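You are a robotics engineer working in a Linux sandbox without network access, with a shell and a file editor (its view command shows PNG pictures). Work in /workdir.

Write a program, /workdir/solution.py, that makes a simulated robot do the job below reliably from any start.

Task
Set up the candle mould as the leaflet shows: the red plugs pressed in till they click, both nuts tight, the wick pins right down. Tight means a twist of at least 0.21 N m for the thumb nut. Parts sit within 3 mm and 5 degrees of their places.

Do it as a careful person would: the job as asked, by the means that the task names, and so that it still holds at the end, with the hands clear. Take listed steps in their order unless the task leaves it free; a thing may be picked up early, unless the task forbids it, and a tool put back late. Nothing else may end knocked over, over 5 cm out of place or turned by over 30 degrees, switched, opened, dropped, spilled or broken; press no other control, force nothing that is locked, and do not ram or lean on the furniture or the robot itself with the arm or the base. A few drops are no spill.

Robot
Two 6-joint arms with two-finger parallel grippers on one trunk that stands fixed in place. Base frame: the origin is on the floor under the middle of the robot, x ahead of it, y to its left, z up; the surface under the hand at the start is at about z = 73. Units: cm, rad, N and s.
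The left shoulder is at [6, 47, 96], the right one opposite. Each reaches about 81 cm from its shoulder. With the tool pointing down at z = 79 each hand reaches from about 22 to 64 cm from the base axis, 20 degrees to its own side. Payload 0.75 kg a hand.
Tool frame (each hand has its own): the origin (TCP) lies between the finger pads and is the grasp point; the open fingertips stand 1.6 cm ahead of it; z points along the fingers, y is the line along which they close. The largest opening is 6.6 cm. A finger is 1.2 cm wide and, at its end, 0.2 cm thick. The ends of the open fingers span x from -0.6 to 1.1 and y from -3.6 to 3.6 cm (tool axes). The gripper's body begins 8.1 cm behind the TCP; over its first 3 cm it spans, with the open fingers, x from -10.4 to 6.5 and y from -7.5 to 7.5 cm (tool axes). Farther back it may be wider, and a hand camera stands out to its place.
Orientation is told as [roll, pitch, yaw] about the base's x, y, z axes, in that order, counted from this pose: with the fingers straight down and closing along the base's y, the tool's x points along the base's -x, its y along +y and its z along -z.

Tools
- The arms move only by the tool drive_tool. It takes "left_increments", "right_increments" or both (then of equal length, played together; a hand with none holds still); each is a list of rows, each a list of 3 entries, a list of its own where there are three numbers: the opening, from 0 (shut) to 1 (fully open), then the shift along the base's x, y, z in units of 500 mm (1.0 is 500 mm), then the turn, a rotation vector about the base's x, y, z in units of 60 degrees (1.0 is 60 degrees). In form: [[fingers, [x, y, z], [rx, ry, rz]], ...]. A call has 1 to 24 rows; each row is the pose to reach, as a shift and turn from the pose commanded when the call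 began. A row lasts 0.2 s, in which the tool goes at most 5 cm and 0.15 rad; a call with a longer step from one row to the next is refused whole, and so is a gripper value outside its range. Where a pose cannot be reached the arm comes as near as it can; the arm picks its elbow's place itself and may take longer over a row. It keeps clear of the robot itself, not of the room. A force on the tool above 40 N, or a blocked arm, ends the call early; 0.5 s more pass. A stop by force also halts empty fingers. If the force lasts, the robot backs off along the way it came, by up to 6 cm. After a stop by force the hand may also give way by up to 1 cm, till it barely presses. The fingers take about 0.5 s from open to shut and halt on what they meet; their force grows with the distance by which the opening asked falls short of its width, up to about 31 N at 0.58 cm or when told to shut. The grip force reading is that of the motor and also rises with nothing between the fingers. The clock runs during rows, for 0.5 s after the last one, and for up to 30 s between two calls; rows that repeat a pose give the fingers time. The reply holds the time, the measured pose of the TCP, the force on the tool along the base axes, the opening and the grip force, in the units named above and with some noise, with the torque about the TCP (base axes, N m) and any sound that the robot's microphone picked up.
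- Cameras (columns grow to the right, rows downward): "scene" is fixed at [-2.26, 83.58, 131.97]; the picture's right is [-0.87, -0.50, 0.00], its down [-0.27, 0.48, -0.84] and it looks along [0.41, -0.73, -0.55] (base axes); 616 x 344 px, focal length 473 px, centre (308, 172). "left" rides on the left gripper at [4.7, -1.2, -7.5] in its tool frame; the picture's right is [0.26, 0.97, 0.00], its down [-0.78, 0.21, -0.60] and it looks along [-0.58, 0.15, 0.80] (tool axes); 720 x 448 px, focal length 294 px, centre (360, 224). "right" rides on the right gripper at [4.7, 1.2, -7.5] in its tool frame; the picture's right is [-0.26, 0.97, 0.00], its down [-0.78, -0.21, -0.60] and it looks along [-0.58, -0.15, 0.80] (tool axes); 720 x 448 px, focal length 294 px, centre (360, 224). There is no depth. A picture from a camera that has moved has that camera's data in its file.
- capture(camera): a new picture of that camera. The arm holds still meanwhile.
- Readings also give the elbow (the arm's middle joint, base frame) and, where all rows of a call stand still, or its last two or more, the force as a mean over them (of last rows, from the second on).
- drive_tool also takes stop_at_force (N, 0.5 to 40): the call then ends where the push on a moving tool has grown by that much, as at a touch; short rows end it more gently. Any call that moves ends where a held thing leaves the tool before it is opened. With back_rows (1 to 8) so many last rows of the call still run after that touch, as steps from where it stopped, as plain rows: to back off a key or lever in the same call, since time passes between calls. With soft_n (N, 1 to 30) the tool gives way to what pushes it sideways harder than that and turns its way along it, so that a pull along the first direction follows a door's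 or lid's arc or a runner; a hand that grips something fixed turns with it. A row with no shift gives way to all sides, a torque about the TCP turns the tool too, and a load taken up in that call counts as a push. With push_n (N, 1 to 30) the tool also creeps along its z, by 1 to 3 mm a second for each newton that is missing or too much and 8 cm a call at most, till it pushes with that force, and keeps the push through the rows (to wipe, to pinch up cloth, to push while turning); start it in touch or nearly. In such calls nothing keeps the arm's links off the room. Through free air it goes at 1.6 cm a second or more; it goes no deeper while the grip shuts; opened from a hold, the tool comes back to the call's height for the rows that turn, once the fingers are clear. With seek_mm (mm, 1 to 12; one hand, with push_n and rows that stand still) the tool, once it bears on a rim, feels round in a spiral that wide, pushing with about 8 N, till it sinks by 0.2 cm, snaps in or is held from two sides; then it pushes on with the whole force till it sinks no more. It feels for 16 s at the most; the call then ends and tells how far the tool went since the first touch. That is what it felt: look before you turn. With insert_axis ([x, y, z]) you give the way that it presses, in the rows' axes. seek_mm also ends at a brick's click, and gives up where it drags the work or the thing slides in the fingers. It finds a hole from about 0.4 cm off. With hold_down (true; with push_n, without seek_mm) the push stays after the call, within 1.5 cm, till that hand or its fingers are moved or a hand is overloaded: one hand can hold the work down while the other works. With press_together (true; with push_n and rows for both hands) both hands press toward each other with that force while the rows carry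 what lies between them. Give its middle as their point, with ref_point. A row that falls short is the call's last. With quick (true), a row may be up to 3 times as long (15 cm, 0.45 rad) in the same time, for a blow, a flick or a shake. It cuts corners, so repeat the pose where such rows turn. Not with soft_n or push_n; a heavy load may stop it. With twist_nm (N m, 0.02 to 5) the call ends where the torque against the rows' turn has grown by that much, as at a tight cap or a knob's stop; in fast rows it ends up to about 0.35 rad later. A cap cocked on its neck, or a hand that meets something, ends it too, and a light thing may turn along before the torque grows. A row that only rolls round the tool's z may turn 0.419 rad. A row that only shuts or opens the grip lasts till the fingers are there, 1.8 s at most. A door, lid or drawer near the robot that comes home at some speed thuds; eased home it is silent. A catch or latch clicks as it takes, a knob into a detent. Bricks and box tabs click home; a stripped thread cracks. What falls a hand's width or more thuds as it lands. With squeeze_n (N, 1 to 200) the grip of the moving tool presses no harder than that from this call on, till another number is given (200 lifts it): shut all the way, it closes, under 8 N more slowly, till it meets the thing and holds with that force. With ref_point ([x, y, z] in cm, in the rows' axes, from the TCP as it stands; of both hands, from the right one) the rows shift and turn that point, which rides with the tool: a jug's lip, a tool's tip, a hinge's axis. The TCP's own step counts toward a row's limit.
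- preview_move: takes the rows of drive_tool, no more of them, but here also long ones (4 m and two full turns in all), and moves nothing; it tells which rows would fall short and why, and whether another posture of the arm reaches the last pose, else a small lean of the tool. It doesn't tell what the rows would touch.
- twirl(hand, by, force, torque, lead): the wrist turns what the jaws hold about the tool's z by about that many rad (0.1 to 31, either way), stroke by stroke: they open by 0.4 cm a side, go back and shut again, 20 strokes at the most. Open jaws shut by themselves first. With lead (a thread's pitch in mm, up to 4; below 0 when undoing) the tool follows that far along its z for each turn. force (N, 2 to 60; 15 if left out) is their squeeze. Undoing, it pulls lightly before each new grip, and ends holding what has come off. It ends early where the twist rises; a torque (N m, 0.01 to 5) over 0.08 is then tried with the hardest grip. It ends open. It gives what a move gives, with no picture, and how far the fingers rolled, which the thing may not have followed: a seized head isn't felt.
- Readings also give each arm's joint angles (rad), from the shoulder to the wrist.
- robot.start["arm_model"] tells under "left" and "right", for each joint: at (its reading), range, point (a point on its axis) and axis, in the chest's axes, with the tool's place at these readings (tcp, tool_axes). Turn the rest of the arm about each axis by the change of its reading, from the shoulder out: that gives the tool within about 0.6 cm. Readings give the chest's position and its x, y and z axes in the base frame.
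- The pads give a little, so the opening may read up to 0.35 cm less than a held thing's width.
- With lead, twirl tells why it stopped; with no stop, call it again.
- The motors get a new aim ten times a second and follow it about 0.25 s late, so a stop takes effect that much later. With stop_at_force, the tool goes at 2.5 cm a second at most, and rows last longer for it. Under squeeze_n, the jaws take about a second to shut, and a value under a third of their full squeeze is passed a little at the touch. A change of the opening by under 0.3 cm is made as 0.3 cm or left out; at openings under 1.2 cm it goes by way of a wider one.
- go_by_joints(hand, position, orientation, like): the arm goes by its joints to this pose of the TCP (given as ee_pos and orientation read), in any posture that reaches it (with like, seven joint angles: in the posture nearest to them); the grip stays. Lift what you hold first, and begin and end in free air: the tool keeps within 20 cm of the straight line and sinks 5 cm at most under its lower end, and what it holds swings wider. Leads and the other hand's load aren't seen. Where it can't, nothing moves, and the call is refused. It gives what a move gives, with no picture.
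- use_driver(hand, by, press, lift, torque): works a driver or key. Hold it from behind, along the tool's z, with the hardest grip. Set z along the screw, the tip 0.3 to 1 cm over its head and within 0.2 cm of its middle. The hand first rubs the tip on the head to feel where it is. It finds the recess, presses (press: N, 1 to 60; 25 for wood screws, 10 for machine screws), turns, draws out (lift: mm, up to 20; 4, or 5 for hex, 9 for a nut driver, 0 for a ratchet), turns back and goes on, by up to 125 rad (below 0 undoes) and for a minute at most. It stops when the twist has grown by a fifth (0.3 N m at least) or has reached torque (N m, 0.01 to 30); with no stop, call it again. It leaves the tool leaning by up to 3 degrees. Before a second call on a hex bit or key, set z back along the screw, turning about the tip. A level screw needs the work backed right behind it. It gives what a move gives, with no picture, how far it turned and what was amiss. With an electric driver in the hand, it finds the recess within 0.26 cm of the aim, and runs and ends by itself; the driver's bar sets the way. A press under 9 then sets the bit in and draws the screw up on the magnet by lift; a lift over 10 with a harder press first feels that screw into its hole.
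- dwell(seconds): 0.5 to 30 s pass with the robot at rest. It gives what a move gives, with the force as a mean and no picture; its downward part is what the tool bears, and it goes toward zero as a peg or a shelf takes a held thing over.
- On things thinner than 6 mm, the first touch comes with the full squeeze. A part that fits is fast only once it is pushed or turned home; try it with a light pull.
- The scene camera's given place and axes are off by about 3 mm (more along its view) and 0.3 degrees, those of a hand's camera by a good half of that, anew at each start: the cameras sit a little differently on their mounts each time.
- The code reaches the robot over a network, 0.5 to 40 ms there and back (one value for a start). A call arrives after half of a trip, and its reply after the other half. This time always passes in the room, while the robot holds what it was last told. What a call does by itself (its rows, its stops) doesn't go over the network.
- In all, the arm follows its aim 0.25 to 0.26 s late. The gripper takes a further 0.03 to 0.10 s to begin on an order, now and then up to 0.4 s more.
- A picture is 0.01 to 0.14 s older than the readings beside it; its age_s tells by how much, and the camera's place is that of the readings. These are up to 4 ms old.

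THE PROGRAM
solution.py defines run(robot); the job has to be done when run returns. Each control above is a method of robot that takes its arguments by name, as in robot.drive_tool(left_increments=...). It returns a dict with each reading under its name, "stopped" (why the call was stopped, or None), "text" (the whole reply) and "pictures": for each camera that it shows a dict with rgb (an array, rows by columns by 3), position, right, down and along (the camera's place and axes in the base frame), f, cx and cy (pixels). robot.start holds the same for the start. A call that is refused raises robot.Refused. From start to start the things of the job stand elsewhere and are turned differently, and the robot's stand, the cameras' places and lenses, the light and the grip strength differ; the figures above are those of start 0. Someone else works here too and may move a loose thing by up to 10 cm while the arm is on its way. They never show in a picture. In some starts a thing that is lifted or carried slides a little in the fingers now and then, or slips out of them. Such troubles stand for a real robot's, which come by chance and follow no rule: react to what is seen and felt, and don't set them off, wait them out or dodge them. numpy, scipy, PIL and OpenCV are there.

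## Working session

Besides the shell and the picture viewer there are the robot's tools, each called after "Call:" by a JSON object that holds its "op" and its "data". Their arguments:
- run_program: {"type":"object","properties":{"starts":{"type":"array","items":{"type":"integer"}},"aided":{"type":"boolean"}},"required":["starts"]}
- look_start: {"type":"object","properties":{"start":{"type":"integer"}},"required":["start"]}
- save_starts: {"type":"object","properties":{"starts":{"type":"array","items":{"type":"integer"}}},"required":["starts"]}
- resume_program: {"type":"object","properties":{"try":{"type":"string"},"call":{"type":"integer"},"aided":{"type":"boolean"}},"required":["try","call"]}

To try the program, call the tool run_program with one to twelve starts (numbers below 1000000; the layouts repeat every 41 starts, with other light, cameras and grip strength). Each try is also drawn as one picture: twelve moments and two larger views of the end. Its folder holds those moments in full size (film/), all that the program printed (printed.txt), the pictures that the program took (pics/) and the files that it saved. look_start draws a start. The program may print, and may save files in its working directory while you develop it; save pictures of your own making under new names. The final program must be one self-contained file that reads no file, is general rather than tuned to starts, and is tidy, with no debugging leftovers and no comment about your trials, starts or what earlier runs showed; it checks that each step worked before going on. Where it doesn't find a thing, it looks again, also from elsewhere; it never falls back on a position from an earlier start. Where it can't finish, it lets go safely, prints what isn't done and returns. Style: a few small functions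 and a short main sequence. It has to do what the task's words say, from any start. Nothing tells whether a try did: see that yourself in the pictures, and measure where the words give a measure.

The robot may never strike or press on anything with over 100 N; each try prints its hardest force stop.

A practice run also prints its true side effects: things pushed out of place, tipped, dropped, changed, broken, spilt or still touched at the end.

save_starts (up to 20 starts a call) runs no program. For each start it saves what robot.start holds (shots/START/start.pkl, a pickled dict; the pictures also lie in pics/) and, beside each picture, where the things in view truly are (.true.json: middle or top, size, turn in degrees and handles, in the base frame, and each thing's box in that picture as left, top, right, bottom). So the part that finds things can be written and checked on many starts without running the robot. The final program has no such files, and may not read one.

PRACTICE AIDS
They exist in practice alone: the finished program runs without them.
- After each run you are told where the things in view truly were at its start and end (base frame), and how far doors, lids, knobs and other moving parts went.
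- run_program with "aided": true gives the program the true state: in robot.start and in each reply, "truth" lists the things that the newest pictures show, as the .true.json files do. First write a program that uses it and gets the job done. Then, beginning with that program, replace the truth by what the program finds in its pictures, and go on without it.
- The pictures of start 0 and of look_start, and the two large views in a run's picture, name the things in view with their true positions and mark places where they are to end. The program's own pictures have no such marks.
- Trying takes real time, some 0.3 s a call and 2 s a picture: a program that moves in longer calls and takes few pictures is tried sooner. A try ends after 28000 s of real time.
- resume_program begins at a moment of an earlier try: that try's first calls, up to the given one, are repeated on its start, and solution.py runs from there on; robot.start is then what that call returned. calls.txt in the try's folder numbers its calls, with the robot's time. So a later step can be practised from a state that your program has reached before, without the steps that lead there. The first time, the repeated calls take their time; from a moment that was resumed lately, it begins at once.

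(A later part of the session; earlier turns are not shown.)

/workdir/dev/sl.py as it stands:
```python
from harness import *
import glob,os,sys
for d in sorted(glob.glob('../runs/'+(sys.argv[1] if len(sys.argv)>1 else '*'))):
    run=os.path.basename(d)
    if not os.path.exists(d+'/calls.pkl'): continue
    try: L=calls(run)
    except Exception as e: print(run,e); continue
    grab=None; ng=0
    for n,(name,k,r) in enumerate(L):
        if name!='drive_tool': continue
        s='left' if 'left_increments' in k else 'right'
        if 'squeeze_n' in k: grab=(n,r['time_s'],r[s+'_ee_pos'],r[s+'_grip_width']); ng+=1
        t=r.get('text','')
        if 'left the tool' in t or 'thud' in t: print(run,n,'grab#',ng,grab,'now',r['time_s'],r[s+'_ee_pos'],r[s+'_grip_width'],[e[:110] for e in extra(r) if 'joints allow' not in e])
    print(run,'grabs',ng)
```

Call:
{"op": "run_program", "data": {"starts": [44,47,74,59,75,7,10,14,16,26,31,36], "aided": true}}

```text
start 44: the program ran to its end; ended at 710 s after 362 calls; force stops 0; side effects: none; picture: runs/026_start44/film.png
truly, at the start (base frame, cm): pouring pan middle [25.2, -4.1, 73.7], turned -89.0 degrees; wick bar middle [34.2, -9.3, 73.6], turned 85.0 degrees; mould tube middle [33.1, -37.0, 77.2], turned 147.0 degrees; wick pin middle [48.2, -24.5, 80.0], turned -90.0 degrees; mould tube middle [32.0, -28.1, 77.2], turned -74.0 degrees; wick pin middle [48.2, -27.9, 80.0], turned -90.0 degrees; mould tube middle [45.8, -18.5, 77.2], turned -29.0 degrees; wick pin middle [48.2, -31.3, 80.0], turned -90.0 degrees; mould tube middle [43.2, -39.9, 77.2], turned -122.0 degrees; wick pin middle [48.2, -34.7, 80.0], turned -90.0 degrees; rubber plug middle [20.8, 25.6, 74.2], turned 12.0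 degrees; rubber plug middle [21.1, 15.3, 74.2], turned -113.0 degrees; rubber plug middle [33.8, 20.9, 74.2], turned -5.0 degrees; rubber plug middle [34.5, 9.0, 74.2], turned -88.0 degrees; thumb nut middle [45.6, 7.6, 73.7], turned 127.0 degrees; thumb nut middle [47.6, 15.4, 73.7], turned 136.0 degrees
truly, at the end (base frame, cm): pouring pan middle [40.2, -5.1, 84.8], turned -90.0 degrees; wick bar middle [40.2, -5.0, 86.1], turned 90.0 degrees; mould tube middle [40.2, -7.5, 79.8], turned -172.0 degrees; wick pin middle [48.2, -24.5, 80.0], turned -90.0 degrees; mould tube middle [40.2, -2.5, 79.8], turned -58.0 degrees; wick pin middle [48.2, -27.9, 80.0], turned -90.0 degrees; mould tube middle [40.2, 2.5, 79.8], turned -81.0 degrees; wick pin middle [48.2, -31.3, 80.0], turned -90.0 degrees; mould tube middle [40.2, -12.5, 79.8], turned -64.0 degrees; wick pin middle [48.2, -34.7, 80.0], turned -90.0 degrees; rubber plug middle [40.2, 2.5, 75.4], turned 169.0 degrees; rubber plug middle [40.2, -2.5, 75.4], turned 52.0 degrees; rubber plug middle [40.2, -7.5, 75.4], turned 5.0 degrees; rubber plug middle [40.2, -12.5, 75.4], turned -150.0 degrees; thumb nut middle [40.2, -16.8, 88.2], turned 166.0 degrees; thumb nut middle [40.2, 6.8, 88.2], turned 151.0 degrees
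Trying again, since a plug is not where it was.
Not done: the fingers get no hold on a nut. Still to be put in place: pins.

start 47: the program ran to its end; ended at 954 s after 478 calls; force stops 0; side effects: none; picture: runs/026_start47/film.png
truly, at the start (base frame, cm): pouring pan middle [24.6, -12.2, 73.7], turned -89.0 degrees; wick bar middle [31.3, -13.0, 73.6], turned -85.0 degrees; mould tube middle [35.3, -37.4, 77.2], turned -131.0 degrees; wick pin middle [53.2, -29.5, 80.0], turned -90.0 degrees; mould tube middle [47.1, -40.5, 77.2], turned -156.0 degrees; wick pin middle [53.2, -32.9, 80.0], turned -90.0 degrees; mould tube middle [52.3, -20.1, 77.2], turned -142.0 degrees; wick pin middle [53.2, -36.3, 80.0], turned -90.0 degrees; mould tube middle [59.9, -40.3, 77.2], turned 52.0 degrees; wick pin middle [53.2, -39.7, 80.0], turned -90.0 degrees; rubber plug middle [26.7, 17.0, 74.2], turned -23.0 degrees; rubber plug middle [25.7, 6.3, 74.2], turned -156.0 degrees; rubber plug middle [34.7, 20.6, 74.2], turned -118.0 degrees; rubber plug middle [40.4, 11.2, 74.2], turned -62.0 degrees; thumb nut middle [42.5, 19.1, 73.7], turned -73.0 degrees; thumb nut middle [50.8, 15.7, 73.7], turned 142.0 degrees
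truly, at the end (base frame, cm): pouring pan middle [45.2, -10.1, 84.8], turned -90.0 degrees; wick bar middle [45.3, -9.9, 86.1], turned -90.0 degrees; mould tube middle [45.1, -7.6, 79.9], turned -91.0 degrees; wick pin middle [53.2, -29.5, 80.0], turned -90.0 degrees; mould tube middle [45.2, -17.5, 79.9], turned -92.0 degrees; wick pin middle [53.2, -32.9, 80.0], turned -90.0 degrees; mould tube middle [45.2, -2.5, 79.9], turned 130.0 degrees; wick pin middle [53.2, -36.3, 80.0], turned -90.0 degrees; mould tube middle [45.1, -12.5, 79.9], turned 110.0 degrees; wick pin middle [53.2, -39.7, 80.0], turned -90.0 degrees; rubber plug middle [45.2, -12.5, 75.4], turned -126.0 degrees; rubber plug middle [45.2, -7.5, 75.4], turned 179.0 degrees; rubber plug middle [45.2, -2.5, 75.4], turned -96.0 degrees; rubber plug middle [45.2, -17.5, 75.4], turned -111.0 degrees; thumb nut middle [45.2, 1.8, 87.5], turned 1.0 degrees; thumb nut middle [45.2, -21.8, 88.0], turned 1.0 degrees
Trying again, since stopped in row 6 (right hand): the held thing left the tool; the commanded pose is now the measured one.
Trying again, since stopped in row 6 (right hand): the held thing left the tool; the commanded pose is now the measured one.
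Trying again, since stopped in row 3 (left hand): the held thing left the tool; the commanded pose is now the measured one.
Not done: the fingers get no hold on a nut. Still to be put in place: pins.

start 74: the program ran to its end; ended at 923 s after 515 calls; force stops 0; side effects: none; picture: runs/026_start74/film.png
truly, at the start (base frame, cm): pouring pan middle [32.8, -5.3, 73.7], turned -96.0 degrees; wick bar middle [44.3, -2.6, 73.6], turned 85.0 degrees; mould tube middle [55.9, -3.6, 77.2], turned 106.0 degrees; wick pin middle [58.2, -24.5, 80.0], turned -90.0 degrees; mould tube middle [31.0, -31.0, 77.2], turned 111.0 degrees; wick pin middle [58.2, -27.9, 80.0], turned -90.0 degrees; mould tube middle [44.5, -24.6, 77.2], turned -15.0 degrees; wick pin middle [58.2, -31.3, 80.0], turned -90.0 degrees; mould tube middle [38.0, -25.7, 77.2], turned -98.0 degrees; wick pin middle [58.2, -34.7, 80.0], turned -90.0 degrees; rubber plug middle [33.1, 20.7, 74.2], turned -94.0 degrees; rubber plug middle [34.7, 13.9, 74.2], turned 40.0 degrees; rubber plug middle [42.0, 21.0, 74.2], turned -100.0 degrees; rubber plug middle [49.6, 20.5, 74.2], turned -98.0 degrees; thumb nut middle [56.6, 16.0, 73.7], turned -101.0 degrees; thumb nut middle [47.0, 14.7, 73.7], turned -114.0 degrees
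truly, at the end (base frame, cm): pouring pan middle [50.2, -5.1, 84.8], turned -90.0 degrees; wick bar middle [50.2, -5.0, 86.1], turned 90.0 degrees; mould tube middle [50.2, -12.5, 79.8], turned 91.0 degrees; wick pin middle [58.2, -24.5, 80.0], turned -90.0 degrees; mould tube middle [50.2, -7.5, 79.8], turned 131.0 degrees; wick pin middle [58.2, -27.9, 80.0], turned -90.0 degrees; mould tube middle [50.1, 2.5, 79.8], turned 51.0 degrees; wick pin middle [58.2, -31.3, 80.0], turned -90.0 degrees; mould tube middle [50.1, -2.5, 79.8], turned -87.0 degrees; wick pin middle [58.2, -34.7, 80.0], turned -90.0 degrees; rubber plug middle [50.2, 2.5, 75.4], turned -40.0 degrees; rubber plug middle [50.2, -12.5, 75.4], turned -36.0 degrees; rubber plug middle [50.2, -7.5, 75.4], turned -137.0 degrees; thumb nut middle [50.2, -16.8, 87.4], turned -30.0 degrees; tea packet middle [33.7, -54.0, 73.9], turned -90.0 degrees; beeswax tealight middle [42.7, -54.5, 73.8], turned -90.0 degrees
Trying again, since stopped in row 5 (right hand): the held thing left the tool; the commanded pose is now the measured one.
Trying again, since stopped in row 7 (right hand): the held thing left the tool; the commanded pose is now the measured one.
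Trying again, since a nut is not where it was.
Not done: a nut could not be put in its place. Still to be put in place: nuts, pins.

start 59: the program ran to its end; ended at 1354 s after 750 calls; force stops 0; side effects: none; picture: runs/026_start59/film.png
truly, at the start (base frame, cm): pouring pan middle [35.8, 1.9, 73.7], turned -90.0 degrees; wick bar middle [61.5, 17.9, 73.6], turned 96.0 degrees; mould tube middle [54.9, -43.2, 77.2], turned -169.0 degrees; wick pin middle [63.2, -19.5, 80.0], turned -90.0 degrees; mould tube middle [48.4, -10.3, 77.2], turned 12.0 degrees; wick pin middle [63.2, -22.9, 80.0], turned -90.0 degrees; mould tube middle [45.1, -4.5, 77.2], turned 163.0 degrees; wick pin middle [63.2, -26.3, 80.0], turned -90.0 degrees; mould tube middle [44.8, -28.9, 77.2], turned 143.0 degrees; wick pin middle [63.2, -29.7, 80.0], turned -90.0 degrees; rubber plug middle [37.6, 27.4, 74.2], turned -110.0 degrees; rubber plug middle [41.7, 20.2, 74.2], turned -85.0 degrees; rubber plug middle [52.8, 30.4, 74.2], turned -116.0 degrees; rubber plug middle [48.3, 9.6, 74.2], turned 159.0 degrees; thumb nut middle [53.2, 21.7, 73.7], turned 176.0 degrees; thumb nut middle [48.1, 17.8, 73.7], turned 173.0 degrees
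truly, at the end (base frame, cm): pouring pan middle [35.8, 1.9, 73.7], turned -90.0 degrees; wick bar middle [61.5, 17.9, 73.6], turned 96.0 degrees; mould tube middle [61.2, -39.7, 74.7], turned 120.0 degrees; wick pin middle [63.2, -19.5, 80.0], turned -90.0 degrees; mould tube middle [34.3, -22.8, 74.7], turned -15.0 degrees; wick pin middle [63.2, -22.9, 80.0], turned -90.0 degrees; mould tube middle [55.3, 2.5, 79.9], turned 165.0 degrees; wick pin middle [63.2, -26.3, 80.0], turned -90.0 degrees; mould tube middle [55.2, 7.5, 79.9], turned 167.0 degrees; wick pin middle [63.2, -29.7, 80.0], turned -90.0 degrees; rubber plug middle [55.2, 2.5, 75.4], turned -52.0 degrees; rubber plug middle [55.2, -2.5, 75.4], turned -5.0 degrees; rubber plug middle [55.2, 7.5, 75.4], turned -66.0 degrees; rubber plug middle [55.2, -7.5, 75.4], turned 96.0 degrees; thumb nut middle [53.2, 21.7, 73.7], turned 176.0 degrees; thumb nut middle [48.1, 17.8, 73.7], turned 173.0 degrees
Trying again, since stopped in row 5 (right hand): the held thing left the tool; the commanded pose is now the measured one.
Trying again, since stopped in row 6 (right hand): the held thing left the tool; the commanded pose is now the measured one.
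Not done: a tube could not be put in its place. Still to be put in place: tubes, pan, bar, nuts, pins.

start 75: the program ran to its end; ended at 1364 s after 653 calls; force stops 0; side effects: none; picture: runs/026_start75/film.png
truly, at the start (base frame, cm): pouring pan middle [24.7, 7.9, 73.7], turned -91.0 degrees; wick bar middle [34.7, 3.7, 73.6], turned -87.0 degrees; mould tube middle [31.3, -31.7, 77.2], turned -7.0 degrees; wick pin middle [48.2, -14.5, 80.0], turned -90.0 degrees; mould tube middle [33.1, -20.4, 77.2], turned -77.0 degrees; wick pin middle [48.2, -17.9, 80.0], turned -90.0 degrees; mould tube middle [55.1, -28.3, 77.2], turned 58.0 degrees; wick pin middle [48.2, -21.3, 80.0], turned -90.0 degrees; mould tube middle [39.2, -19.2, 77.2], turned -126.0 degrees; wick pin middle [48.2, -24.7, 80.0], turned -90.0 degrees; rubber plug middle [24.1, 34.0, 74.2], turned -109.0 degrees; rubber plug middle [24.0, 26.9, 74.2], turned -76.0 degrees; rubber plug middle [32.2, 32.4, 74.2], turned -92.0 degrees; rubber plug middle [40.4, 25.7, 74.2], turned -85.0 degrees; thumb nut middle [38.4, 32.3, 73.7], turned 126.0 degrees; thumb nut middle [46.6, 23.2, 73.7], turned -96.0 degrees
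truly, at the end (base frame, cm): pouring pan middle [40.1, 5.1, 84.8], turned 90.0 degrees; wick bar middle [40.2, 5.0, 86.1], turned -90.0 degrees; mould tube middle [40.2, -2.5, 79.8], turned 37.0 degrees; wick pin middle [40.2, 12.4, 82.1], turned -20.0 degrees; mould tube middle [40.2, 7.5, 79.8], turned -64.0 degrees; wick pin middle [40.2, 7.6, 82.1], turned -21.0 degrees; mould tube middle [40.2, 2.5, 79.8], turned 116.0 degrees; wick pin middle [40.3, 2.6, 82.1], turned -18.0 degrees; mould tube middle [40.2, 12.5, 79.8], turned -58.0 degrees; wick pin middle [40.2, -2.5, 82.1], turned -53.0 degrees; rubber plug middle [40.2, 12.5, 75.4], turned -119.0 degrees; rubber plug middle [40.2, 2.5, 75.4], turned 17.0 degrees; rubber plug middle [40.2, 7.5, 75.4], turned -112.0 degrees; rubber plug middle [40.2, -2.5, 75.4], turned -101.0 degrees; thumb nut middle [40.2, 16.8, 87.4], turned 33.0 degrees; thumb nut middle [40.2, -6.8, 87.4], turned -131.0 degrees
Trying again, since the fingers got no good hold of a plug.
Not done: a plug does not sit right. Still to be put in place: nothing.

start 7: the program ran to its end; ended at 1465 s after 664 calls; force stops 0; side effects: none; picture: runs/026_start7/film.png
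truly, at the start (base frame, cm): pouring pan middle [32.3, -7.2, 73.7], turned -95.0 degrees; wick bar middle [41.8, 2.7, 73.6], turned -98.0 degrees; mould tube middle [55.1, -9.8, 77.2], turned -169.0 degrees; wick pin middle [58.2, -14.5, 80.0], turned -90.0 degrees; mould tube middle [35.3, -26.0, 77.2], turned 14.0 degrees; wick pin middle [58.2, -17.9, 80.0], turned -90.0 degrees; mould tube middle [50.6, -35.2, 77.2], turned 130.0 degrees; wick pin middle [58.2, -21.3, 80.0], turned -90.0 degrees; mould tube middle [56.4, -1.5, 77.2], turned -108.0 degrees; wick pin middle [58.2, -24.7, 80.0], turned -90.0 degrees; rubber plug middle [36.1, 33.6, 74.2], turned -93.0 degrees; rubber plug middle [33.9, 25.5, 74.2], turned -89.0 degrees; rubber plug middle [45.7, 35.2, 74.2], turned -12.0 degrees; rubber plug middle [33.0, 14.1, 74.2], turned -136.0 degrees; thumb nut middle [52.8, 31.7, 73.7], turned 140.0 degrees; thumb nut middle [48.7, 25.8, 73.7], turned -96.0 degrees
truly, at the end (base frame, cm): pouring pan middle [50.2, 5.0, 84.8], turned -90.0 degrees; wick bar middle [50.2, 5.0, 86.1], turned -90.0 degrees; mould tube middle [50.2, -2.5, 79.8], turned -138.0 degrees; wick pin middle [50.2, 2.4, 82.1], turned -49.0 degrees; mould tube middle [50.2, 7.5, 79.8], turned 40.0 degrees; wick pin middle [50.1, -2.5, 82.1], turned -50.0 degrees; mould tube middle [50.2, 2.5, 79.8], turned -149.0 degrees; wick pin middle [50.2, 7.5, 82.1], turned -101.0 degrees; mould tube middle [50.2, 12.5, 79.8], turned -151.0 degrees; wick pin middle [50.1, 12.5, 82.1], turned -108.0 degrees; rubber plug middle [50.2, 7.5, 75.4], turned -124.0 degrees; rubber plug middle [50.2, -2.5, 75.4], turned -123.0 degrees; rubber plug middle [50.2, 12.5, 75.4], turned -3.0 degrees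; rubber plug middle [50.2, 2.5, 75.4], turned -129.0 degrees; thumb nut middle [50.2, 16.8, 87.4], turned 61.0 degrees; thumb nut middle [50.2, -6.8, 87.4], turned 146.0 degrees
Not done: a plug does not sit right. Still to be put in place: nothing.

start 10: the program ran to its end; ended at 634 s after 332 calls; force stops 0; side effects: none; picture: runs/026_start10/film.png
truly, at the start (base frame, cm): pouring pan middle [23.9, -4.4, 73.7], turned -88.0 degrees; wick bar middle [31.6, -5.0, 73.6], turned -93.0 degrees; mould tube middle [45.7, -7.0, 77.2], turned 104.0 degrees; wick pin middle [48.2, -24.5, 80.0], turned -90.0 degrees; mould tube middle [32.1, -23.4, 77.2], turned -102.0 degrees; wick pin middle [48.2, -27.9, 80.0], turned -90.0 degrees; mould tube middle [52.1, -41.4, 77.2], turned -42.0 degrees; wick pin middle [48.2, -31.3, 80.0], turned -90.0 degrees; mould tube middle [48.1, -18.9, 77.2], turned 88.0 degrees; wick pin middle [48.2, -34.7, 80.0], turned -90.0 degrees; rubber plug middle [19.7, 23.6, 74.2], turned -70.0 degrees; rubber plug middle [26.2, 16.4, 74.2], turned -71.0 degrees; rubber plug middle [27.0, 24.1, 74.2], turned 93.0 degrees; rubber plug middle [39.1, 12.7, 74.2], turned -177.0 degrees; thumb nut middle [31.9, 18.3, 73.7], turned -92.0 degrees; thumb nut middle [48.1, 17.5, 73.7], turned 115.0 degrees
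truly, at the end (base frame, cm): pouring pan middle [40.2, -5.1, 84.8], turned -90.0 degrees; wick bar middle [40.2, -5.0, 86.1], turned -90.0 degrees; mould tube middle [40.2, 2.5, 79.8], turned 115.0 degrees; wick pin middle [48.2, -24.5, 80.0], turned -90.0 degrees; mould tube middle [40.2, -7.5, 79.8], turned -82.0 degrees; wick pin middle [48.2, -27.9, 80.0], turned -90.0 degrees; mould tube middle [40.2, -12.5, 79.8], turned 44.0 degrees; wick pin middle [48.2, -31.3, 80.0], turned -90.0 degrees; mould tube middle [40.2, -2.5, 79.8], turned 47.0 degrees; wick pin middle [48.2, -34.7, 80.0], turned -90.0 degrees; rubber plug middle [40.2, 2.5, 75.4], turned 127.0 degrees; rubber plug middle [40.2, -7.5, 75.4], turned -8.0 degrees; rubber plug middle [40.2, -2.5, 75.4], turned 85.0 degrees; rubber plug middle [40.2, -12.5, 75.4], turned -129.0 degrees; thumb nut middle [40.2, -16.8, 88.2], turned -81.0 degrees; thumb nut middle [40.2, 6.8, 88.2], turned 107.0 degrees
Not done: the fingers get no hold on a nut. Still to be put in place: pins.

start 14: the program ran to its end; ended at 893 s after 430 calls; force stops 0; side effects: none; picture: runs/026_start14/film.png
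truly, at the start (base frame, cm): pouring pan middle [37.5, -1.3, 73.7], turned -80.0 degrees; wick bar middle [40.7, -31.4, 73.6], turned -89.0 degrees; mould tube middle [55.8, -16.9, 77.2], turned 18.0 degrees; wick pin middle [58.2, -24.5, 80.0], turned -90.0 degrees; mould tube middle [31.1, -25.6, 77.2], turned 83.0 degrees; wick pin middle [58.2, -27.9, 80.0], turned -90.0 degrees; mould tube middle [46.2, -35.8, 77.2], turned 3.0 degrees; wick pin middle [58.2, -31.3, 80.0], turned -90.0 degrees; mould tube middle [33.7, -33.2, 77.2], turned -2.0 degrees; wick pin middle [58.2, -34.7, 80.0], turned -90.0 degrees; rubber plug middle [36.4, 24.2, 74.2], turned -166.0 degrees; rubber plug middle [36.7, 17.8, 74.2], turned -86.0 degrees; rubber plug middle [43.2, 23.6, 74.2], turned -157.0 degrees; rubber plug middle [56.3, 12.0, 74.2], turned -64.0 degrees; thumb nut middle [50.5, 22.3, 73.7], turned 104.0 degrees; thumb nut middle [58.0, -2.3, 73.7], turned 154.0 degrees
truly, at the end (base frame, cm): pouring pan middle [50.2, -5.0, 84.8], turned -90.0 degrees; wick bar middle [50.2, -4.9, 86.1], turned 90.0 degrees; mould tube middle [50.2, -12.5, 79.8], turned 49.0 degrees; wick pin middle [58.2, -24.5, 80.0], turned -90.0 degrees; mould tube middle [50.2, -2.5, 79.8], turned 111.0 degrees; wick pin middle [58.2, -27.9, 80.0], turned -90.0 degrees; mould tube middle [50.2, -7.5, 79.8], turned 53.0 degrees; wick pin middle [58.2, -31.3, 80.0], turned -90.0 degrees; mould tube middle [50.2, 2.5, 79.8], turned 55.0 degrees; wick pin middle [58.2, -34.7, 80.0], turned -90.0 degrees; rubber plug middle [50.2, 2.5, 75.4], turned -150.0 degrees; rubber plug middle [50.2, -12.5, 75.4], turned -168.0 degrees; rubber plug middle [50.2, -2.5, 75.4], turned -147.0 degrees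; rubber plug middle [50.2, -7.5, 75.4], turned -29.0 degrees; thumb nut middle [50.2, 6.8, 88.2], turned 89.0 degrees; thumb nut middle [50.2, -16.8, 87.5], turned -73.0 degrees
Trying again, since stopped in row 4 (right hand): the held thing left the tool; the commanded pose is now the measured one.
Not done: the fingers get no hold on a nut. Still to be put in place: pins.

start 16: the program ran to its end; ended at 1552 s after 748 calls; force stops 0; side effects: none; picture: runs/026_start16/film.png
truly, at the start (base frame, cm): pouring pan middle [31.3, -25.3, 73.7], turned -86.0 degrees; wick bar middle [40.8, -12.2, 73.6], turned -87.0 degrees; mould tube middle [49.9, -57.5, 77.2], turned -15.0 degrees; wick pin middle [58.2, -34.5, 80.0], turned -90.0 degrees; mould tube middle [38.0, -51.4, 77.2], turned 7.0 degrees; wick pin middle [58.2, -37.9, 80.0], turned -90.0 degrees; mould tube middle [57.0, -23.6, 77.2], turned 119.0 degrees; wick pin middle [58.2, -41.3, 80.0], turned -90.0 degrees; mould tube middle [43.7, -36.9, 77.2], turned 129.0 degrees; wick pin middle [58.2, -44.7, 80.0], turned -90.0 degrees; rubber plug middle [35.8, 13.1, 74.2], turned -74.0 degrees; rubber plug middle [33.6, 0.0, 74.2], turned -109.0 degrees; rubber plug middle [44.9, 13.0, 74.2], turned 69.0 degrees; rubber plug middle [45.0, 6.6, 74.2], turned -92.0 degrees; thumb nut middle [58.5, 12.0, 73.7], turned -128.0 degrees; thumb nut middle [53.7, 6.1, 73.7], turned -163.0 degrees
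truly, at the end (base frame, cm): pouring pan middle [50.1, -14.9, 84.8], turned 90.0 degrees; wick bar middle [50.2, -15.0, 86.1], turned -90.0 degrees; mould tube middle [50.2, -22.5, 79.8], turned 75.0 degrees; wick pin middle [50.3, -7.4, 82.1], turned -38.0 degrees; mould tube middle [50.3, -17.5, 79.8], turned 85.0 degrees; wick pin middle [50.1, -12.6, 82.1], turned -38.0 degrees; mould tube middle [50.2, -7.5, 79.8], turned -176.0 degrees; wick pin middle [50.3, -17.4, 82.1], turned -38.0 degrees; mould tube middle [50.3, -12.5, 79.8], turned 173.0 degrees; wick pin middle [50.1, -22.6, 82.1], turned -64.0 degrees; rubber plug middle [50.2, -12.5, 75.4], turned -97.0 degrees; rubber plug middle [50.2, -17.5, 75.4], turned -120.0 degrees; rubber plug middle [50.2, -7.5, 75.4], turned 19.0 degrees; rubber plug middle [50.2, -22.5, 75.4], turned -154.0 degrees; thumb nut middle [50.2, -3.2, 87.4], turned 126.0 degrees; thumb nut middle [50.2, -26.8, 87.4], turned 91.0 degrees
Trying again, since stopped in row 6 (right hand): the held thing left the tool; the commanded pose is now the measured one.
Not done: a plug does not sit right. Still to be put in place: nothing.

start 26: the program ran to its end; ended at 1350 s after 648 calls; force stops 0; side effects: none; picture: runs/026_start26/film.png
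truly, at the start (base frame, cm): pouring pan middle [22.8, -2.2, 73.7], turned -98.0 degrees; wick bar middle [31.8, 3.1, 73.6], turned -93.0 degrees; mould tube middle [62.4, -27.3, 77.2], turned -114.0 degrees; wick pin middle [48.2, -14.5, 80.0], turned -90.0 degrees; mould tube middle [37.1, -26.5, 77.2], turned 170.0 degrees; wick pin middle [48.2, -17.9, 80.0], turned -90.0 degrees; mould tube middle [31.3, -18.8, 77.2], turned -170.0 degrees; wick pin middle [48.2, -21.3, 80.0], turned -90.0 degrees; mould tube middle [41.6, -16.0, 77.2], turned -59.0 degrees; wick pin middle [48.2, -24.7, 80.0], turned -90.0 degrees; rubber plug middle [25.1, 32.5, 74.2], turned 38.0 degrees; rubber plug middle [23.3, 21.7, 74.2], turned -108.0 degrees; rubber plug middle [42.8, 25.9, 74.2], turned -121.0 degrees; rubber plug middle [33.0, 22.9, 74.2], turned -93.0 degrees; thumb nut middle [44.9, 34.6, 73.7], turned 144.0 degrees; thumb nut middle [48.0, 15.3, 73.7], turned -163.0 degrees
truly, at the end (base frame, cm): pouring pan middle [40.3, 4.9, 84.8], turned -90.0 degrees; wick bar middle [40.2, 5.0, 86.1], turned -90.0 degrees; mould tube middle [40.2, -2.6, 79.8], turned -56.0 degrees; wick pin middle [40.3, 12.6, 82.1], turned -19.0 degrees; mould tube middle [40.2, 2.4, 79.8], turned -168.0 degrees; wick pin middle [40.3, 7.6, 82.1], turned -30.0 degrees; mould tube middle [40.2, 7.5, 79.8], turned -162.0 degrees; wick pin middle [40.3, 2.6, 82.1], turned -18.0 degrees; mould tube middle [40.2, 12.5, 79.8], turned -4.0 degrees; wick pin middle [40.2, -2.4, 82.1], turned -53.0 degrees; rubber plug middle [40.2, 12.5, 75.4], turned -30.0 degrees; rubber plug middle [40.2, 7.5, 75.4], turned -151.0 degrees; rubber plug middle [40.2, -2.5, 75.4], turned -122.0 degrees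; rubber plug middle [40.2, 2.5, 75.4], turned -109.0 degrees; thumb nut middle [40.2, 16.8, 87.4], turned 33.0 degrees; thumb nut middle [40.2, -6.8, 87.4], turned -176.0 degrees
Trying again, since the fingers got no good hold of a plug.
Not done: a plug does not sit right. Still to be put in place: nothing.

start 31: the program ran to its end; ended at 1623 s after 778 calls; force stops 0; side effects: none; picture: runs/026_start31/film.png
truly, at the start (base frame, cm): pouring pan middle [36.6, -10.1, 73.7], turned -91.0 degrees; wick bar middle [44.4, -4.3, 73.6], turned -84.0 degrees; mould tube middle [55.8, -33.0, 77.2], turned 74.0 degrees; wick pin middle [63.2, -29.5, 80.0], turned -90.0 degrees; mould tube middle [56.4, -49.0, 77.2], turned 116.0 degrees; wick pin middle [63.2, -32.9, 80.0], turned -90.0 degrees; mould tube middle [41.5, -37.5, 77.2], turned 83.0 degrees; wick pin middle [63.2, -36.3, 80.0], turned -90.0 degrees; mould tube middle [73.1, -39.4, 77.2], turned 140.0 degrees; wick pin middle [63.2, -39.7, 80.0], turned -90.0 degrees; rubber plug middle [37.0, 17.6, 74.2], turned -53.0 degrees; rubber plug middle [36.5, 9.7, 74.2], turned 15.0 degrees; rubber plug middle [45.8, 14.2, 74.2], turned -91.0 degrees; rubber plug middle [52.2, 7.2, 74.2], turned 78.0 degrees; thumb nut middle [67.9, 17.6, 73.7], turned 179.0 degrees; thumb nut middle [58.1, 10.9, 73.7], turned 9.0 degrees
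truly, at the end (base frame, cm): pouring pan middle [55.2, -9.9, 84.8], turned 90.0 degrees; wick bar middle [55.2, -10.0, 86.1], turned -90.0 degrees; mould tube middle [55.2, -2.5, 79.8], turned 99.0 degrees; wick pin middle [55.2, -2.4, 82.1], turned -53.0 degrees; mould tube middle [55.2, -12.5, 79.8], turned 165.0 degrees; wick pin middle [55.2, -7.5, 82.1], turned -41.0 degrees; mould tube middle [55.2, -7.5, 79.8], turned 120.0 degrees; wick pin middle [55.2, -12.6, 82.1], turned -42.0 degrees; mould tube middle [55.2, -17.5, 79.8], turned -171.0 degrees; wick pin middle [55.2, -17.5, 82.1], turned -66.0 degrees; rubber plug middle [55.2, -17.5, 75.4], turned -135.0 degrees; rubber plug middle [55.2, -12.5, 75.4], turned -58.0 degrees; rubber plug middle [55.2, -7.5, 75.4], turned 46.0 degrees; thumb nut middle [55.2, 1.8, 87.4], turned 39.0 degrees; thumb nut middle [55.2, -21.8, 87.4], turned -102.0 degrees; tea packet middle [38.7, -59.0, 73.9], turned -90.0 degrees
The candle mould is set up.

start 36: the program ran to its end; ended at 1385 s after 650 calls; force stops 0; side effects: none; picture: runs/026_start36/film.png
truly, at the start (base frame, cm): pouring pan middle [30.2, 4.6, 73.7], turned -90.0 degrees; wick bar middle [37.5, 4.4, 73.6], turned 98.0 degrees; mould tube middle [49.3, -24.3, 77.2], turned 7.0 degrees; wick pin middle [58.2, -14.5, 80.0], turned -90.0 degrees; mould tube middle [57.1, -34.9, 77.2], turned 83.0 degrees; wick pin middle [58.2, -17.9, 80.0], turned -90.0 degrees; mould tube middle [40.6, -31.9, 77.2], turned 128.0 degrees; wick pin middle [58.2, -21.3, 80.0], turned -90.0 degrees; mould tube middle [56.8, -9.2, 77.2], turned 156.0 degrees; wick pin middle [58.2, -24.7, 80.0], turned -90.0 degrees; rubber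 plug middle [32.7, 30.0, 74.2], turned -116.0 degrees; rubber plug middle [34.1, 23.4, 74.2], turned 8.0 degrees; rubber plug middle [56.2, 26.8, 74.2], turned 19.0 degrees; rubber plug middle [40.0, 23.8, 74.2], turned -87.0 degrees; thumb nut middle [66.0, 27.5, 73.7], turned 109.0 degrees; thumb nut middle [47.9, 23.1, 73.7], turned 129.0 degrees
truly, at the end (base frame, cm): pouring pan middle [50.2, 4.9, 84.8], turned -90.0 degrees; wick bar middle [50.2, 4.9, 86.1], turned 90.0 degrees; mould tube middle [50.2, 7.5, 79.8], turned 66.0 degrees; wick pin middle [50.2, 2.5, 82.1], turned -38.0 degrees; mould tube middle [50.1, -2.5, 79.8], turned 151.0 degrees; wick pin middle [50.3, -2.6, 82.1], turned -50.0 degrees; mould tube middle [50.2, 2.5, 79.8], turned -148.0 degrees; wick pin middle [50.3, 7.5, 82.1], turned -103.0 degrees; mould tube middle [50.2, 12.5, 79.8], turned 175.0 degrees; wick pin middle [50.3, 12.5, 82.1], turned -96.0 degrees; rubber plug middle [50.2, 12.5, 75.4], turned -51.0 degrees; rubber plug middle [50.2, 7.5, 75.4], turned -6.0 degrees; rubber plug middle [50.2, 2.5, 75.4], turned -17.0 degrees; rubber plug middle [50.2, -2.5, 75.4], turned -151.0 degrees; thumb nut middle [50.2, 16.8, 87.4], turned 33.0 degrees; thumb nut middle [50.2, -6.8, 87.4], turned -19.0 degrees
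The candle mould is set up.
```

```bash
cd /workdir/dev; python3 sl.py '026*' | grep -v grabs | sed 's/the held thing left the tool; the commanded pose is now the measured one//' | cut -c1-230; cd ../runs; for s in 44 10 47 14; do echo "== $s"; sed -n '/checkpoint nut/,$p' 026_start$s/log.txt | cut -c1-170 | tail -9; done
```

```text
026_start14 88 grab# 2 (79, 166.2, [34.9, 18.55, 77.1], 2.42) now 183.7 [48.34, -9.96, 79.71] 0.0 ['stopped in row 4 (right hand): ']
026_start16 150 grab# 6 (148, 281.0, [43.87, -36.93, 80.73], 3.36) now 284.1 [43.91, -36.76, 96.11] 0.0 ['stopped in row 6 (right hand): ']
026_start47 143 grab# 5 (141, 284.1, [52.53, -20.41, 80.98], 3.28) now 287.6 [51.26, -15.29, 93.14] 0.0 ['stopped in row 6 (right hand): ']
026_start47 236 grab# 10 (225, 420.0, [24.7, -24.14, 75.34], 3.48) now 442.2 [45.17, -22.11, 90.4] 0.0 ['stopped in row 6 (right hand): ']
026_start47 274 grab# 12 (273, 507.2, [51.22, 16.2, 74.71], 2.91) now 508.5 [51.17, 16.21, 76.42] 1.41 ['stopped in row 3 (left hand): ']
026_start59 255 grab# 9 (253, 497.2, [36.21, -17.4, 81.11], 3.3) now 500.5 [35.97, -17.21, 95.24] 0.0 ['stopped in row 5 (right hand): ']
026_start59 272 grab# 10 (270, 526.0, [54.95, -43.63, 80.99], 3.34) now 529.3 [54.48, -43.54, 98.62] 0.0 ['stopped in row 6 (right hand): ']
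026_start74 238 grab# 10 (237, 465.5, [32.88, -5.63, 74.75], 5.15) now 467.0 [32.78, -5.54, 76.57] 0.0 ['stopped in row 5 (right hand): ']
026_start74 335 grab# 15 (333, 635.2, [35.32, 0.2, 74.51], 2.72) now 639.4 [40.92, -4.7, 89.46] 0.0 ['stopped in row 7 (right hand): ']
== 44
== checkpoint nut call 345 t 668.0 {'cpu': (0, 97), 'go_by_joints': (2, 2), 'drive_tool': (267, 1074), 'capture': (76, 119)}
  screw right 10 285.0 {('l', 42): 45.0, ('r', 10): 285.0, ('r', 20): 285.0, ('r', 28): 285.0, ('r', 35): 285.0}
  screw left 10 285.0 {('l', 10): 285.0, ('l', 20): 285.0, ('l', 28): 255.0, ('l', 35): 240.0, ('r', 20): 75.0, ('r', 28): 105.0, ('r', 35): 120.0, ('r', 42): 120.0}
       settle [0.2]
      corners 2.82
      corners 2.88
      corners 2.83
== checkpoint trouble call 360 t 699.9 {'cpu': (0, 97), 'go_by_joints': (2, 2), 'drive_tool': (282, 1112), 'capture': (76, 119)}
Not done: the fingers get no hold on a nut. Still to be put in place: pins.
== 10
== checkpoint nut call 316 t 594.3 {'cpu': (0, 84), 'go_by_joints': (2, 3), 'drive_tool': (246, 1038), 'capture': (68, 103)}
  screw right 10 285.0 {('l', 42): 45.0, ('r', 10): 285.0, ('r', 20): 285.0, ('r', 28): 285.0, ('r', 35): 285.0}
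  screw left 10 285.0 {('l', 10): 285.0, ('l', 20): 285.0, ('l', 28): 255.0, ('l', 35): 240.0, ('r', 20): 75.0, ('r', 28): 105.0, ('r', 35): 120.0, ('r', 42): 135.0}
       settle [0.3]
      corners 2.88
      corners 2.84
      corners 2.88
== checkpoint trouble call 330 t 624.2 {'cpu': (0, 85), 'go_by_joints': (2, 3), 'drive_tool': (260, 1079), 'capture': (68, 103)}
Not done: the fingers get no hold on a nut. Still to be put in place: pins.
== 47
      turned 5.00 3-33 idle 0.07 896.9 [ 0.06 -0.09 -0.33] -76 F [-2.2, -2.6, 0.4] T [0.08, -0.15, 0.08] 2.66 13.6 clicks 4 0 
      corners 2.82
      corners 2.88
      turned 10.00 3-33 idle 0.06 925.8 [ 0.08 -0.12 -0.36] -76 F [-0.9, -1.9, 0.2] T [-0.03, -0.07, 0.07] 2.68 14.3 clicks 4 0 
      corners 2.84
      corners 2.88
      corners 2.86
== checkpoint trouble call 476 t 947.5 {'cpu': (0, 82), 'go_by_joints': (5, 5), 'drive_tool': (393, 1502), 'capture': (78, 108)}
Not done: the fingers get no hold on a nut. Still to be put in place: pins.
== 14
      turned 41.00 0-36 idle 0.07 827.5 [ 0.05 -0.05 -0.08] -96 F [-2.2, -2.2, -1.8] T [0.07, -0.19, 0.08] 2.73 13.9 clicks 4 0 
      turned 46.00 0-30 idle 0.03 848.2 [ 0.05 -0.02 -0.05] -51 F [-3.5, -3.0, 0.4] T [0.15, -0.11, 0.04] 2.73 13.6 clicks 4 0 [(88.2, 89.0), (87.5, -73.0)]
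    check nut [ 0.1  0.1 -1.4] [0.1 0.2 0. ] 0.9 0.92 46 error 0.14         true-est [ 0.   0.  -0.1] -73.0 0
       settle [2.3, 1.0]
      corners 2.83
      corners 2.9
      corners 2.8
== checkpoint trouble call 428 t 885.3 {'cpu': (0, 81), 'go_by_joints': (3, 4), 'drive_tool': (349, 1441), 'capture': (76, 122)}
Not done: the fingers get no hold on a nut. Still to be put in place: pins.
```

```bash
cd /workdir/runs; for s in 75 7 16 26; do tail -3 026_start$s/log.txt | head -1 | cut -c1-150; done; for s in 75 7 16 26 31 36; do echo "== $s"; sed -n '/checkpoint down/,/checkpoint tight/p' 026_start$s/log.txt | awk '/wind/{printf "%s(%s) ",$3,$4; next} /turned|TIGHT/{print "\n" $1,$2,$3} /corners/{printf "C%s ",$2}' | tr '\n' '|' ; echo; done; sed -n '/checkpoint bar/,$p' 026_start74/log.txt | grep -v "settle\|located" | cut -c1-150 | head -50
```

```text
    check plug [-0.2  0.1 -5.1] [1.  0.4 0. ] 0.69 0.92 12 error 0.55         true-est [0. 0. 0.] -119.0 0
    check plug [ 0.2 -0.1 -4.7] [ 0.9 -0.2  0. ] 0.68 0.93 15 error 0.5         true-est [0. 0. 0.] -3.0 0
    check plug [-0.3 -0.2 -5.2] [ 0.1 -0.5  0. ] 0.86 1.0 7 error 0.54         true-est [0. 0. 0.] 19.0 0
    check plug [-0.5 -0.6 -5.1] [ 0.7  0.7 -0. ] 0.67 0.86 15 error 0.54         true-est [0. 0. 0.] -30.0 0
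== 75
0.03(2.69) -0.01(2.69) -0.04(2.69) -0.01(2.69) -0.02(2.69) -0.0(2.69) -0.01(2.69) -0.03(2.69) -0.01(2.69) -0.01(2.69) 0.03(2.69) 0.01(2.69) |turned 48.00 12-24|-0.0(2.69) -0.01(2.69) 0.02(2.69) -0.02(2.69) -0.02(2.69) -0.0(2.69) -0.04(2.69) -0.01(2.69) 0.02(2.69) -0.01(2.69) 0.02(2.69) 0.04(2.69) 0.05(2.69) 0.06(2.69) 0.14(2.69) 0.14(2.69) 0.17(2.69) 0.21(2.69) |turned 49.00 9-27|0.12(2.69) 0.07(2.69) 0.18(2.69) 0.18(2.69) 0.2(2.69) 0.2(2.69) 0.22(2.69) 0.22(2.69) 0.23(2.69) 0.26(2.69) 0.29(2.69) 0.33(2.69) |TIGHT 50.00 12-24|0.36(2.69) |TIGHT 49.17 9-10|
== 7
-0.01(2.69) -0.05(2.69) -0.02(2.69) 0.0(2.69) -0.01(2.69) 0.01(2.69) -0.0(2.69) -0.02(2.69) -0.03(2.69) -0.01(2.69) 0.04(2.69) -0.02(2.69) |turned 48.00 12-24|-0.01(2.69) 0.03(2.69) 0.03(2.69) -0.02(2.69) 0.03(2.69) 0.02(2.69) 0.01(2.69) -0.02(2.69) 0.0(2.69) 0.01(2.69) -0.01(2.69) 0.02(2.69) 0.02(2.69) 0.02(2.69) 0.06(2.69) 0.14(2.69) 0.06(2.71) 0.15(2.71) |turned 49.00 0-18|0.11(2.69) 0.13(2.69) 0.15(2.69) 0.24(2.69) 0.18(2.69) 0.23(2.69) 0.29(2.69) 0.27(2.69) 0.31(2.69) |TIGHT 49.50 12-21|0.27(2.69) 0.24(2.69) 0.27(2.69) 0.24(2.71) 0.26(2.71) 0.31(2.71) |TIGHT 50.00 0-6|
== 16
0.05(2.69) 0.11(2.69) 0.01(2.69) -0.01(2.69) 0.02(2.69) -0.0(2.69) -0.03(2.69) 0.01(2.69) -0.01(2.69) -0.04(2.69) -0.01(2.69) 0.01(2.69) |turned 48.00 0-12|0.01(2.69) -0.01(2.69) -0.01(2.69) -0.02(2.69) -0.02(2.69) -0.02(2.69) -0.03(2.69) 0.03(2.69) -0.03(2.69) 0.01(2.69) -0.05(2.69) -0.01(2.69) 0.02(2.69) 0.0(2.69) 0.08(2.69) 0.09(2.69) 0.12(2.69) 0.18(2.69) |turned 49.00 6-24|0.12(2.69) 0.18(2.69) 0.18(2.69) 0.14(2.69) 0.14(2.69) 0.11(2.69) 0.03(2.69) 0.12(2.69) 0.05(2.69) 0.24(2.69) 0.19(2.69) 0.23(2.69) |turned 50.00 0-12|0.35(2.69) |TIGHT 49.17 12-13|0.35(2.71) |TIGHT 50.17 0-1|
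== 26
-0.02(2.69) -0.01(2.69) -0.02(2.69) -0.01(2.69) -0.02(2.69) 0.01(2.69) -0.02(2.69) -0.03(2.69) -0.02(2.69) -0.05(2.69) -0.03(2.69) -0.01(2.69) |turned 48.00 12-24|0.01(2.69) -0.02(2.69) -0.01(2.69) -0.01(2.69) -0.01(2.69) -0.01(2.69) -0.01(2.69) -0.03(2.69) -0.0(2.69) 0.02(2.69) 0.03(2.69) 0.01(2.69) 0.01(2.69) 0.05(2.69) 0.09(2.69) 0.05(2.69) 0.05(2.69) 0.09(2.69) |turned 49.00 6-24|0.05(2.69) 0.05(2.69) 0.13(2.69) 0.07(2.69) 0.1(2.69) 0.2(2.69) 0.16(2.69) 0.21(2.69) 0.25(2.69) 0.28(2.69) 0.29(2.69) 0.34(2.69) |TIGHT 50.00 12-24|0.27(2.69) 0.26(2.69) 0.29(2.69) 0.34(2.69) |TIGHT 49.67 12-16|
== 31
-0.0(2.69) -0.01(2.69) 0.02(2.69) 0.01(2.69) 0.01(2.69) 0.03(2.69) 0.01(2.69) 0.02(2.69) -0.0(2.69) 0.02(2.69) 0.06(2.69) 0.02(2.69) |turned 48.00 9-21|0.02(2.69) -0.01(2.69) 0.01(2.69) 0.02(2.69) 0.0(2.69) -0.05(2.69) -0.01(2.69) 0.03(2.69) 0.01(2.69) -0.02(2.69) 0.03(2.69) -0.0(2.69) |turned 48.00 0-12|0.0(2.69) 0.02(2.69) 0.02(2.69) 0.02(2.69) -0.0(2.69) 0.03(2.69) |turned 49.00 0-6|0.09(2.69) 0.11(2.69) 0.03(2.69) 0.18(2.69) 0.27(2.69) 0.35(2.69) |TIGHT 49.00 9-15|0.13(2.69) 0.09(2.69) 0.11(2.69) 0.09(2.69) 0.1(2.69) 0.08(2.69) 0.05(2.69) 0.11(2.69) 0.13(2.69) 0.08(2.69) 0.36(2.69) |TIGHT 50.83 0-11|
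== 36
0.02(2.69) 0.01(2.69) -0.01(2.69) -0.05(2.69) -0.02(2.69) -0.0(2.69) -0.03(2.69) -0.0(2.69) 0.02(2.69) -0.04(2.69) -0.01(2.69) 0.01(2.69) |turned 48.00 3-15|0.02(2.69) -0.01(2.69) 0.03(2.69) -0.04(2.69) 0.02(2.69) -0.04(2.69) 0.0(2.69) 0.04(2.69) -0.01(2.69) 0.0(2.69) 0.08(2.69) 0.09(2.69) 0.09(2.69) 0.09(2.69) 0.18(2.69) 0.14(2.69) 0.18(2.69) 0.28(2.69) |turned 49.00 6-24|0.21(2.69) 0.13(2.69) 0.19(2.69) 0.22(2.69) 0.15(2.69) 0.2(2.69) 0.21(2.69) 0.26(2.69) 0.28(2.69) 0.22(2.69) 0.28(2.72) 0.39(2.72) |TIGHT 50.00 3-15|0.45(2.72) |TIGHT 49.17 12-13|
== checkpoint bar call 309 t 586.8 {'cpu': (0, 82), 'go_by_joints': (3, 4), 'drive_tool': (237, 959), 'capture': (69, 107)}
  pick nut [-3.2 19.7  0. ] left tilt 20 0 hd -26 to [-15.2   4.4   0. ] hd -58 cost 0.3 t 321.3 call 309
    width 2.93 17.9 off [0.14 0.16 0.12]
    in hand [-0.   0.2  0.4] [-0.  1. -0.] [0.58, 0.57] 46 base [(0.85, 37)] [ 0.   0.1 -0.2] 
         true-est [-0.3  0.  -0.1] -146.0 0
    check nut [ 1.9  1.2 -1.1] [-0.1  0.4  0. ] 0.86 0.83 65 error 0.12         true-est [ 1.8  0.2 -0.5] -146.0 0
  pick nut [-15.2   4.4   0. ] right tilt 0 0 hd 59 to [  0.  -11.8  14.4] hd 35 cost 0.0 t 593.8 call 326
    width 2.72 19.8 off [0.02 0.1  0.02]
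    STOP ["right joints allow a turn about the tool's z of: [2.967, -2.967]", 'stopped in row 7 (right hand): the held thing left the tool; the comman
Trying again, since stopped in row 7 (right hand): the held thing left the tool; the commanded pose is now the measured one.
  found nut [-12.     1.84] 0.68 197
    check nut [2.8 0.2 2.9] [-0.   0.3  0. ] 0.49 0.53 131 error 0.3         true-est [-120.   137.  -144.8] -100.0 180
    check nut [ -0.4  -0.4 -19.7] [-0.2  1.4 -0. ] 0.31 0.46 78 error 2.01         true-est [  64.    92.  -144.8] -101.0 0
  pick nut [-12.    1.8  -0. ] right tilt 10 0 hd 54 to [  0.  -11.8  14.4] hd 35 cost 0.0 t 652.1 call 345
Trying again, since a nut is not where it was.
  found nut [-12.02   1.85] 0.78 196
    check nut [2.6 1.6 0.3] [-0.2  0.   0. ] 0.41 0.44 111 error 0.03         true-est [-120.   137.  -144.8] -100.0 180
    check nut [ -0.8   0.3 -20.7] [ 1.1  0.2 -0. ] 0.36 0.57 49 error 2.1         true-est [  64.    92.  -144.8] -101.0 0
  pick nut [-12.    1.8  -0. ] right tilt 10 0 hd 54 to [  0.  -11.8  14.4] hd 35 cost 0.0 t 665.7 call 354
    width 2.72 19.5 off [0.12 0.1  0.07]
    in hand [ 1.3 -0.2  1.8] [0.2 0.4 0. ] [0.38, 0.54] 41 base [(0.87, 21)] [0. 0. 0.] 
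         true-est [1.7 0.4 0.4] -124.0 180
      probe [ 0.15  0.1  15.22] [-0.1 -0.5 -0.2] [-2.7, -1.9, 10.5] 2.72 4
    in hand [0.8 0.2 0.7] [ 0.  -1.7 -0. ] [0.27, 0.52] 44 base [(0.91, 20)] [-0.  0.  0.] 
         true-est [1.  0.8 0.7] -124.0 178
      probe [ 0.17  0.08 15.14] [-0.  -0.8 -0.1] [-2.0, -0.5, 10.3] 2.72 4
    in hand [0.5 0.2 4.9] [-0.7 -6.8 -0. ] [0.44, 0.64] 46 base [(0.88, 20)] [ 0.  0. -0.] SLID
         true-est [ 1.4  0.6 -3.7] -123.0 173
      probe [ 0.02  0.03 14.9 ] [ 0.1 -0.1 -0.1] [-2.7, -1.5, 7.8] 2.72 4
    in hand [ 0.2  0.1 -0.4] [-0.2  0.1 -0. ] [0.67, 0.65] 46 base [(0.93, 18)] [0. 0. 0.] 
         true-est [ 0.6  0.4 -2.9] -123.0 167
      probe [ 0.    0.02 14.77] [ 0.2 -0.2 -0.2] [0.6, 0.2, 10.1] 2.72 4
      down [-0.01  0.01 14.75] [ 0.2 -0.2 -0.2] [-5.0, -2.2, 5.5] 2.72 4
      4 [ 0.    0.03 14.73] [ 0.2 -0.2  0. ] [-2.1, -1.7, 8.1] 2.72 4
      8 [-0.01 -0.   14.61] [ 0.2 -0.   0. ] [-3.1, 0.3, 13.5] 2.72 4
      12 [-0.07 -0.05 13.86] [0.3 0.7 0. ] [-2.2, -0.3, 11.7] 2.72 4
    check nut [  0.9   0.5 -13.4] [ 0.1  0.7 -0. ] 0.59 0.9 41 error 1.36         true-est [ 0.   1.  -7.8] -123.0 180
    check nut [  0.9   0.3 -12.9] [ 0.3 -0.1 -0. ] 0.47 0.71 82 error 1.3         true-est [ 0.   1.  -7.8] -123.0 180
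  pick nut [  0.1 -11.7  13.1] right tilt 10 0 hd 83 to [  0.  -11.8  14.4] hd 35 cost 1.1 t 736.7 call 399
    check nut [ 0.4  0.2 -0.6] [-0.1  0.  -0. ] 0.87 0.91 45 error 0.06         true-est [-0.6  0.2  5.1] -123.0 180
    width 2.72 19.3 off [-0.07 -0.07 -0.07]
    in hand [ 0.9 -0.5 -0.2] [ 0.4  1.9 -0. ] [0.41, 0.54] 42 base [(0.97, 19)] [0. 0. 0.] 
         true-est [-2.  -1.4  5.9] -166.0 179
      probe [ 0.11  0.06 14.57] [ 0.3 -0.4  0. ] [2.4, 1.4, 1.3] 2.72 4
      down [ 0.09  0.06 14.57] [ 0.3 -0.4  0. ] [1.9, 1.8, -2.3] 2.72 4
      4 [ 0.1   0.06 14.56] [ 0.3 -0.4  0. ] [1.6, 1.1, 2.0] 2.72 4
    check nut [  0.5   0.4 -13. ] [ 0.7  0.5 -0. ] 0.51 0.9 41 error 1.32         true-est [ 0.   0.  -7.8] -166.0 180
    check nut [  0.6  -0.2 -12.8] [-0.4  0.  -0. ] 0.39 0.69 82 error 1.29         true-est [ 0.   0.  -7.8] -166.0 180
  pick nut [  0.1 -11.8  13.1] right tilt 10 0 hd 83 to [  0.  -11.8  14.4] hd 35 cost 1.1 t 767.0 call 418
    check nut [ 1.   0.3 -0.6] [-0.1 -0.1 -0. ] 0.87 0.91 45 error 0.06         true-est [-0.6 -0.2  5. ] -166.0 180
```

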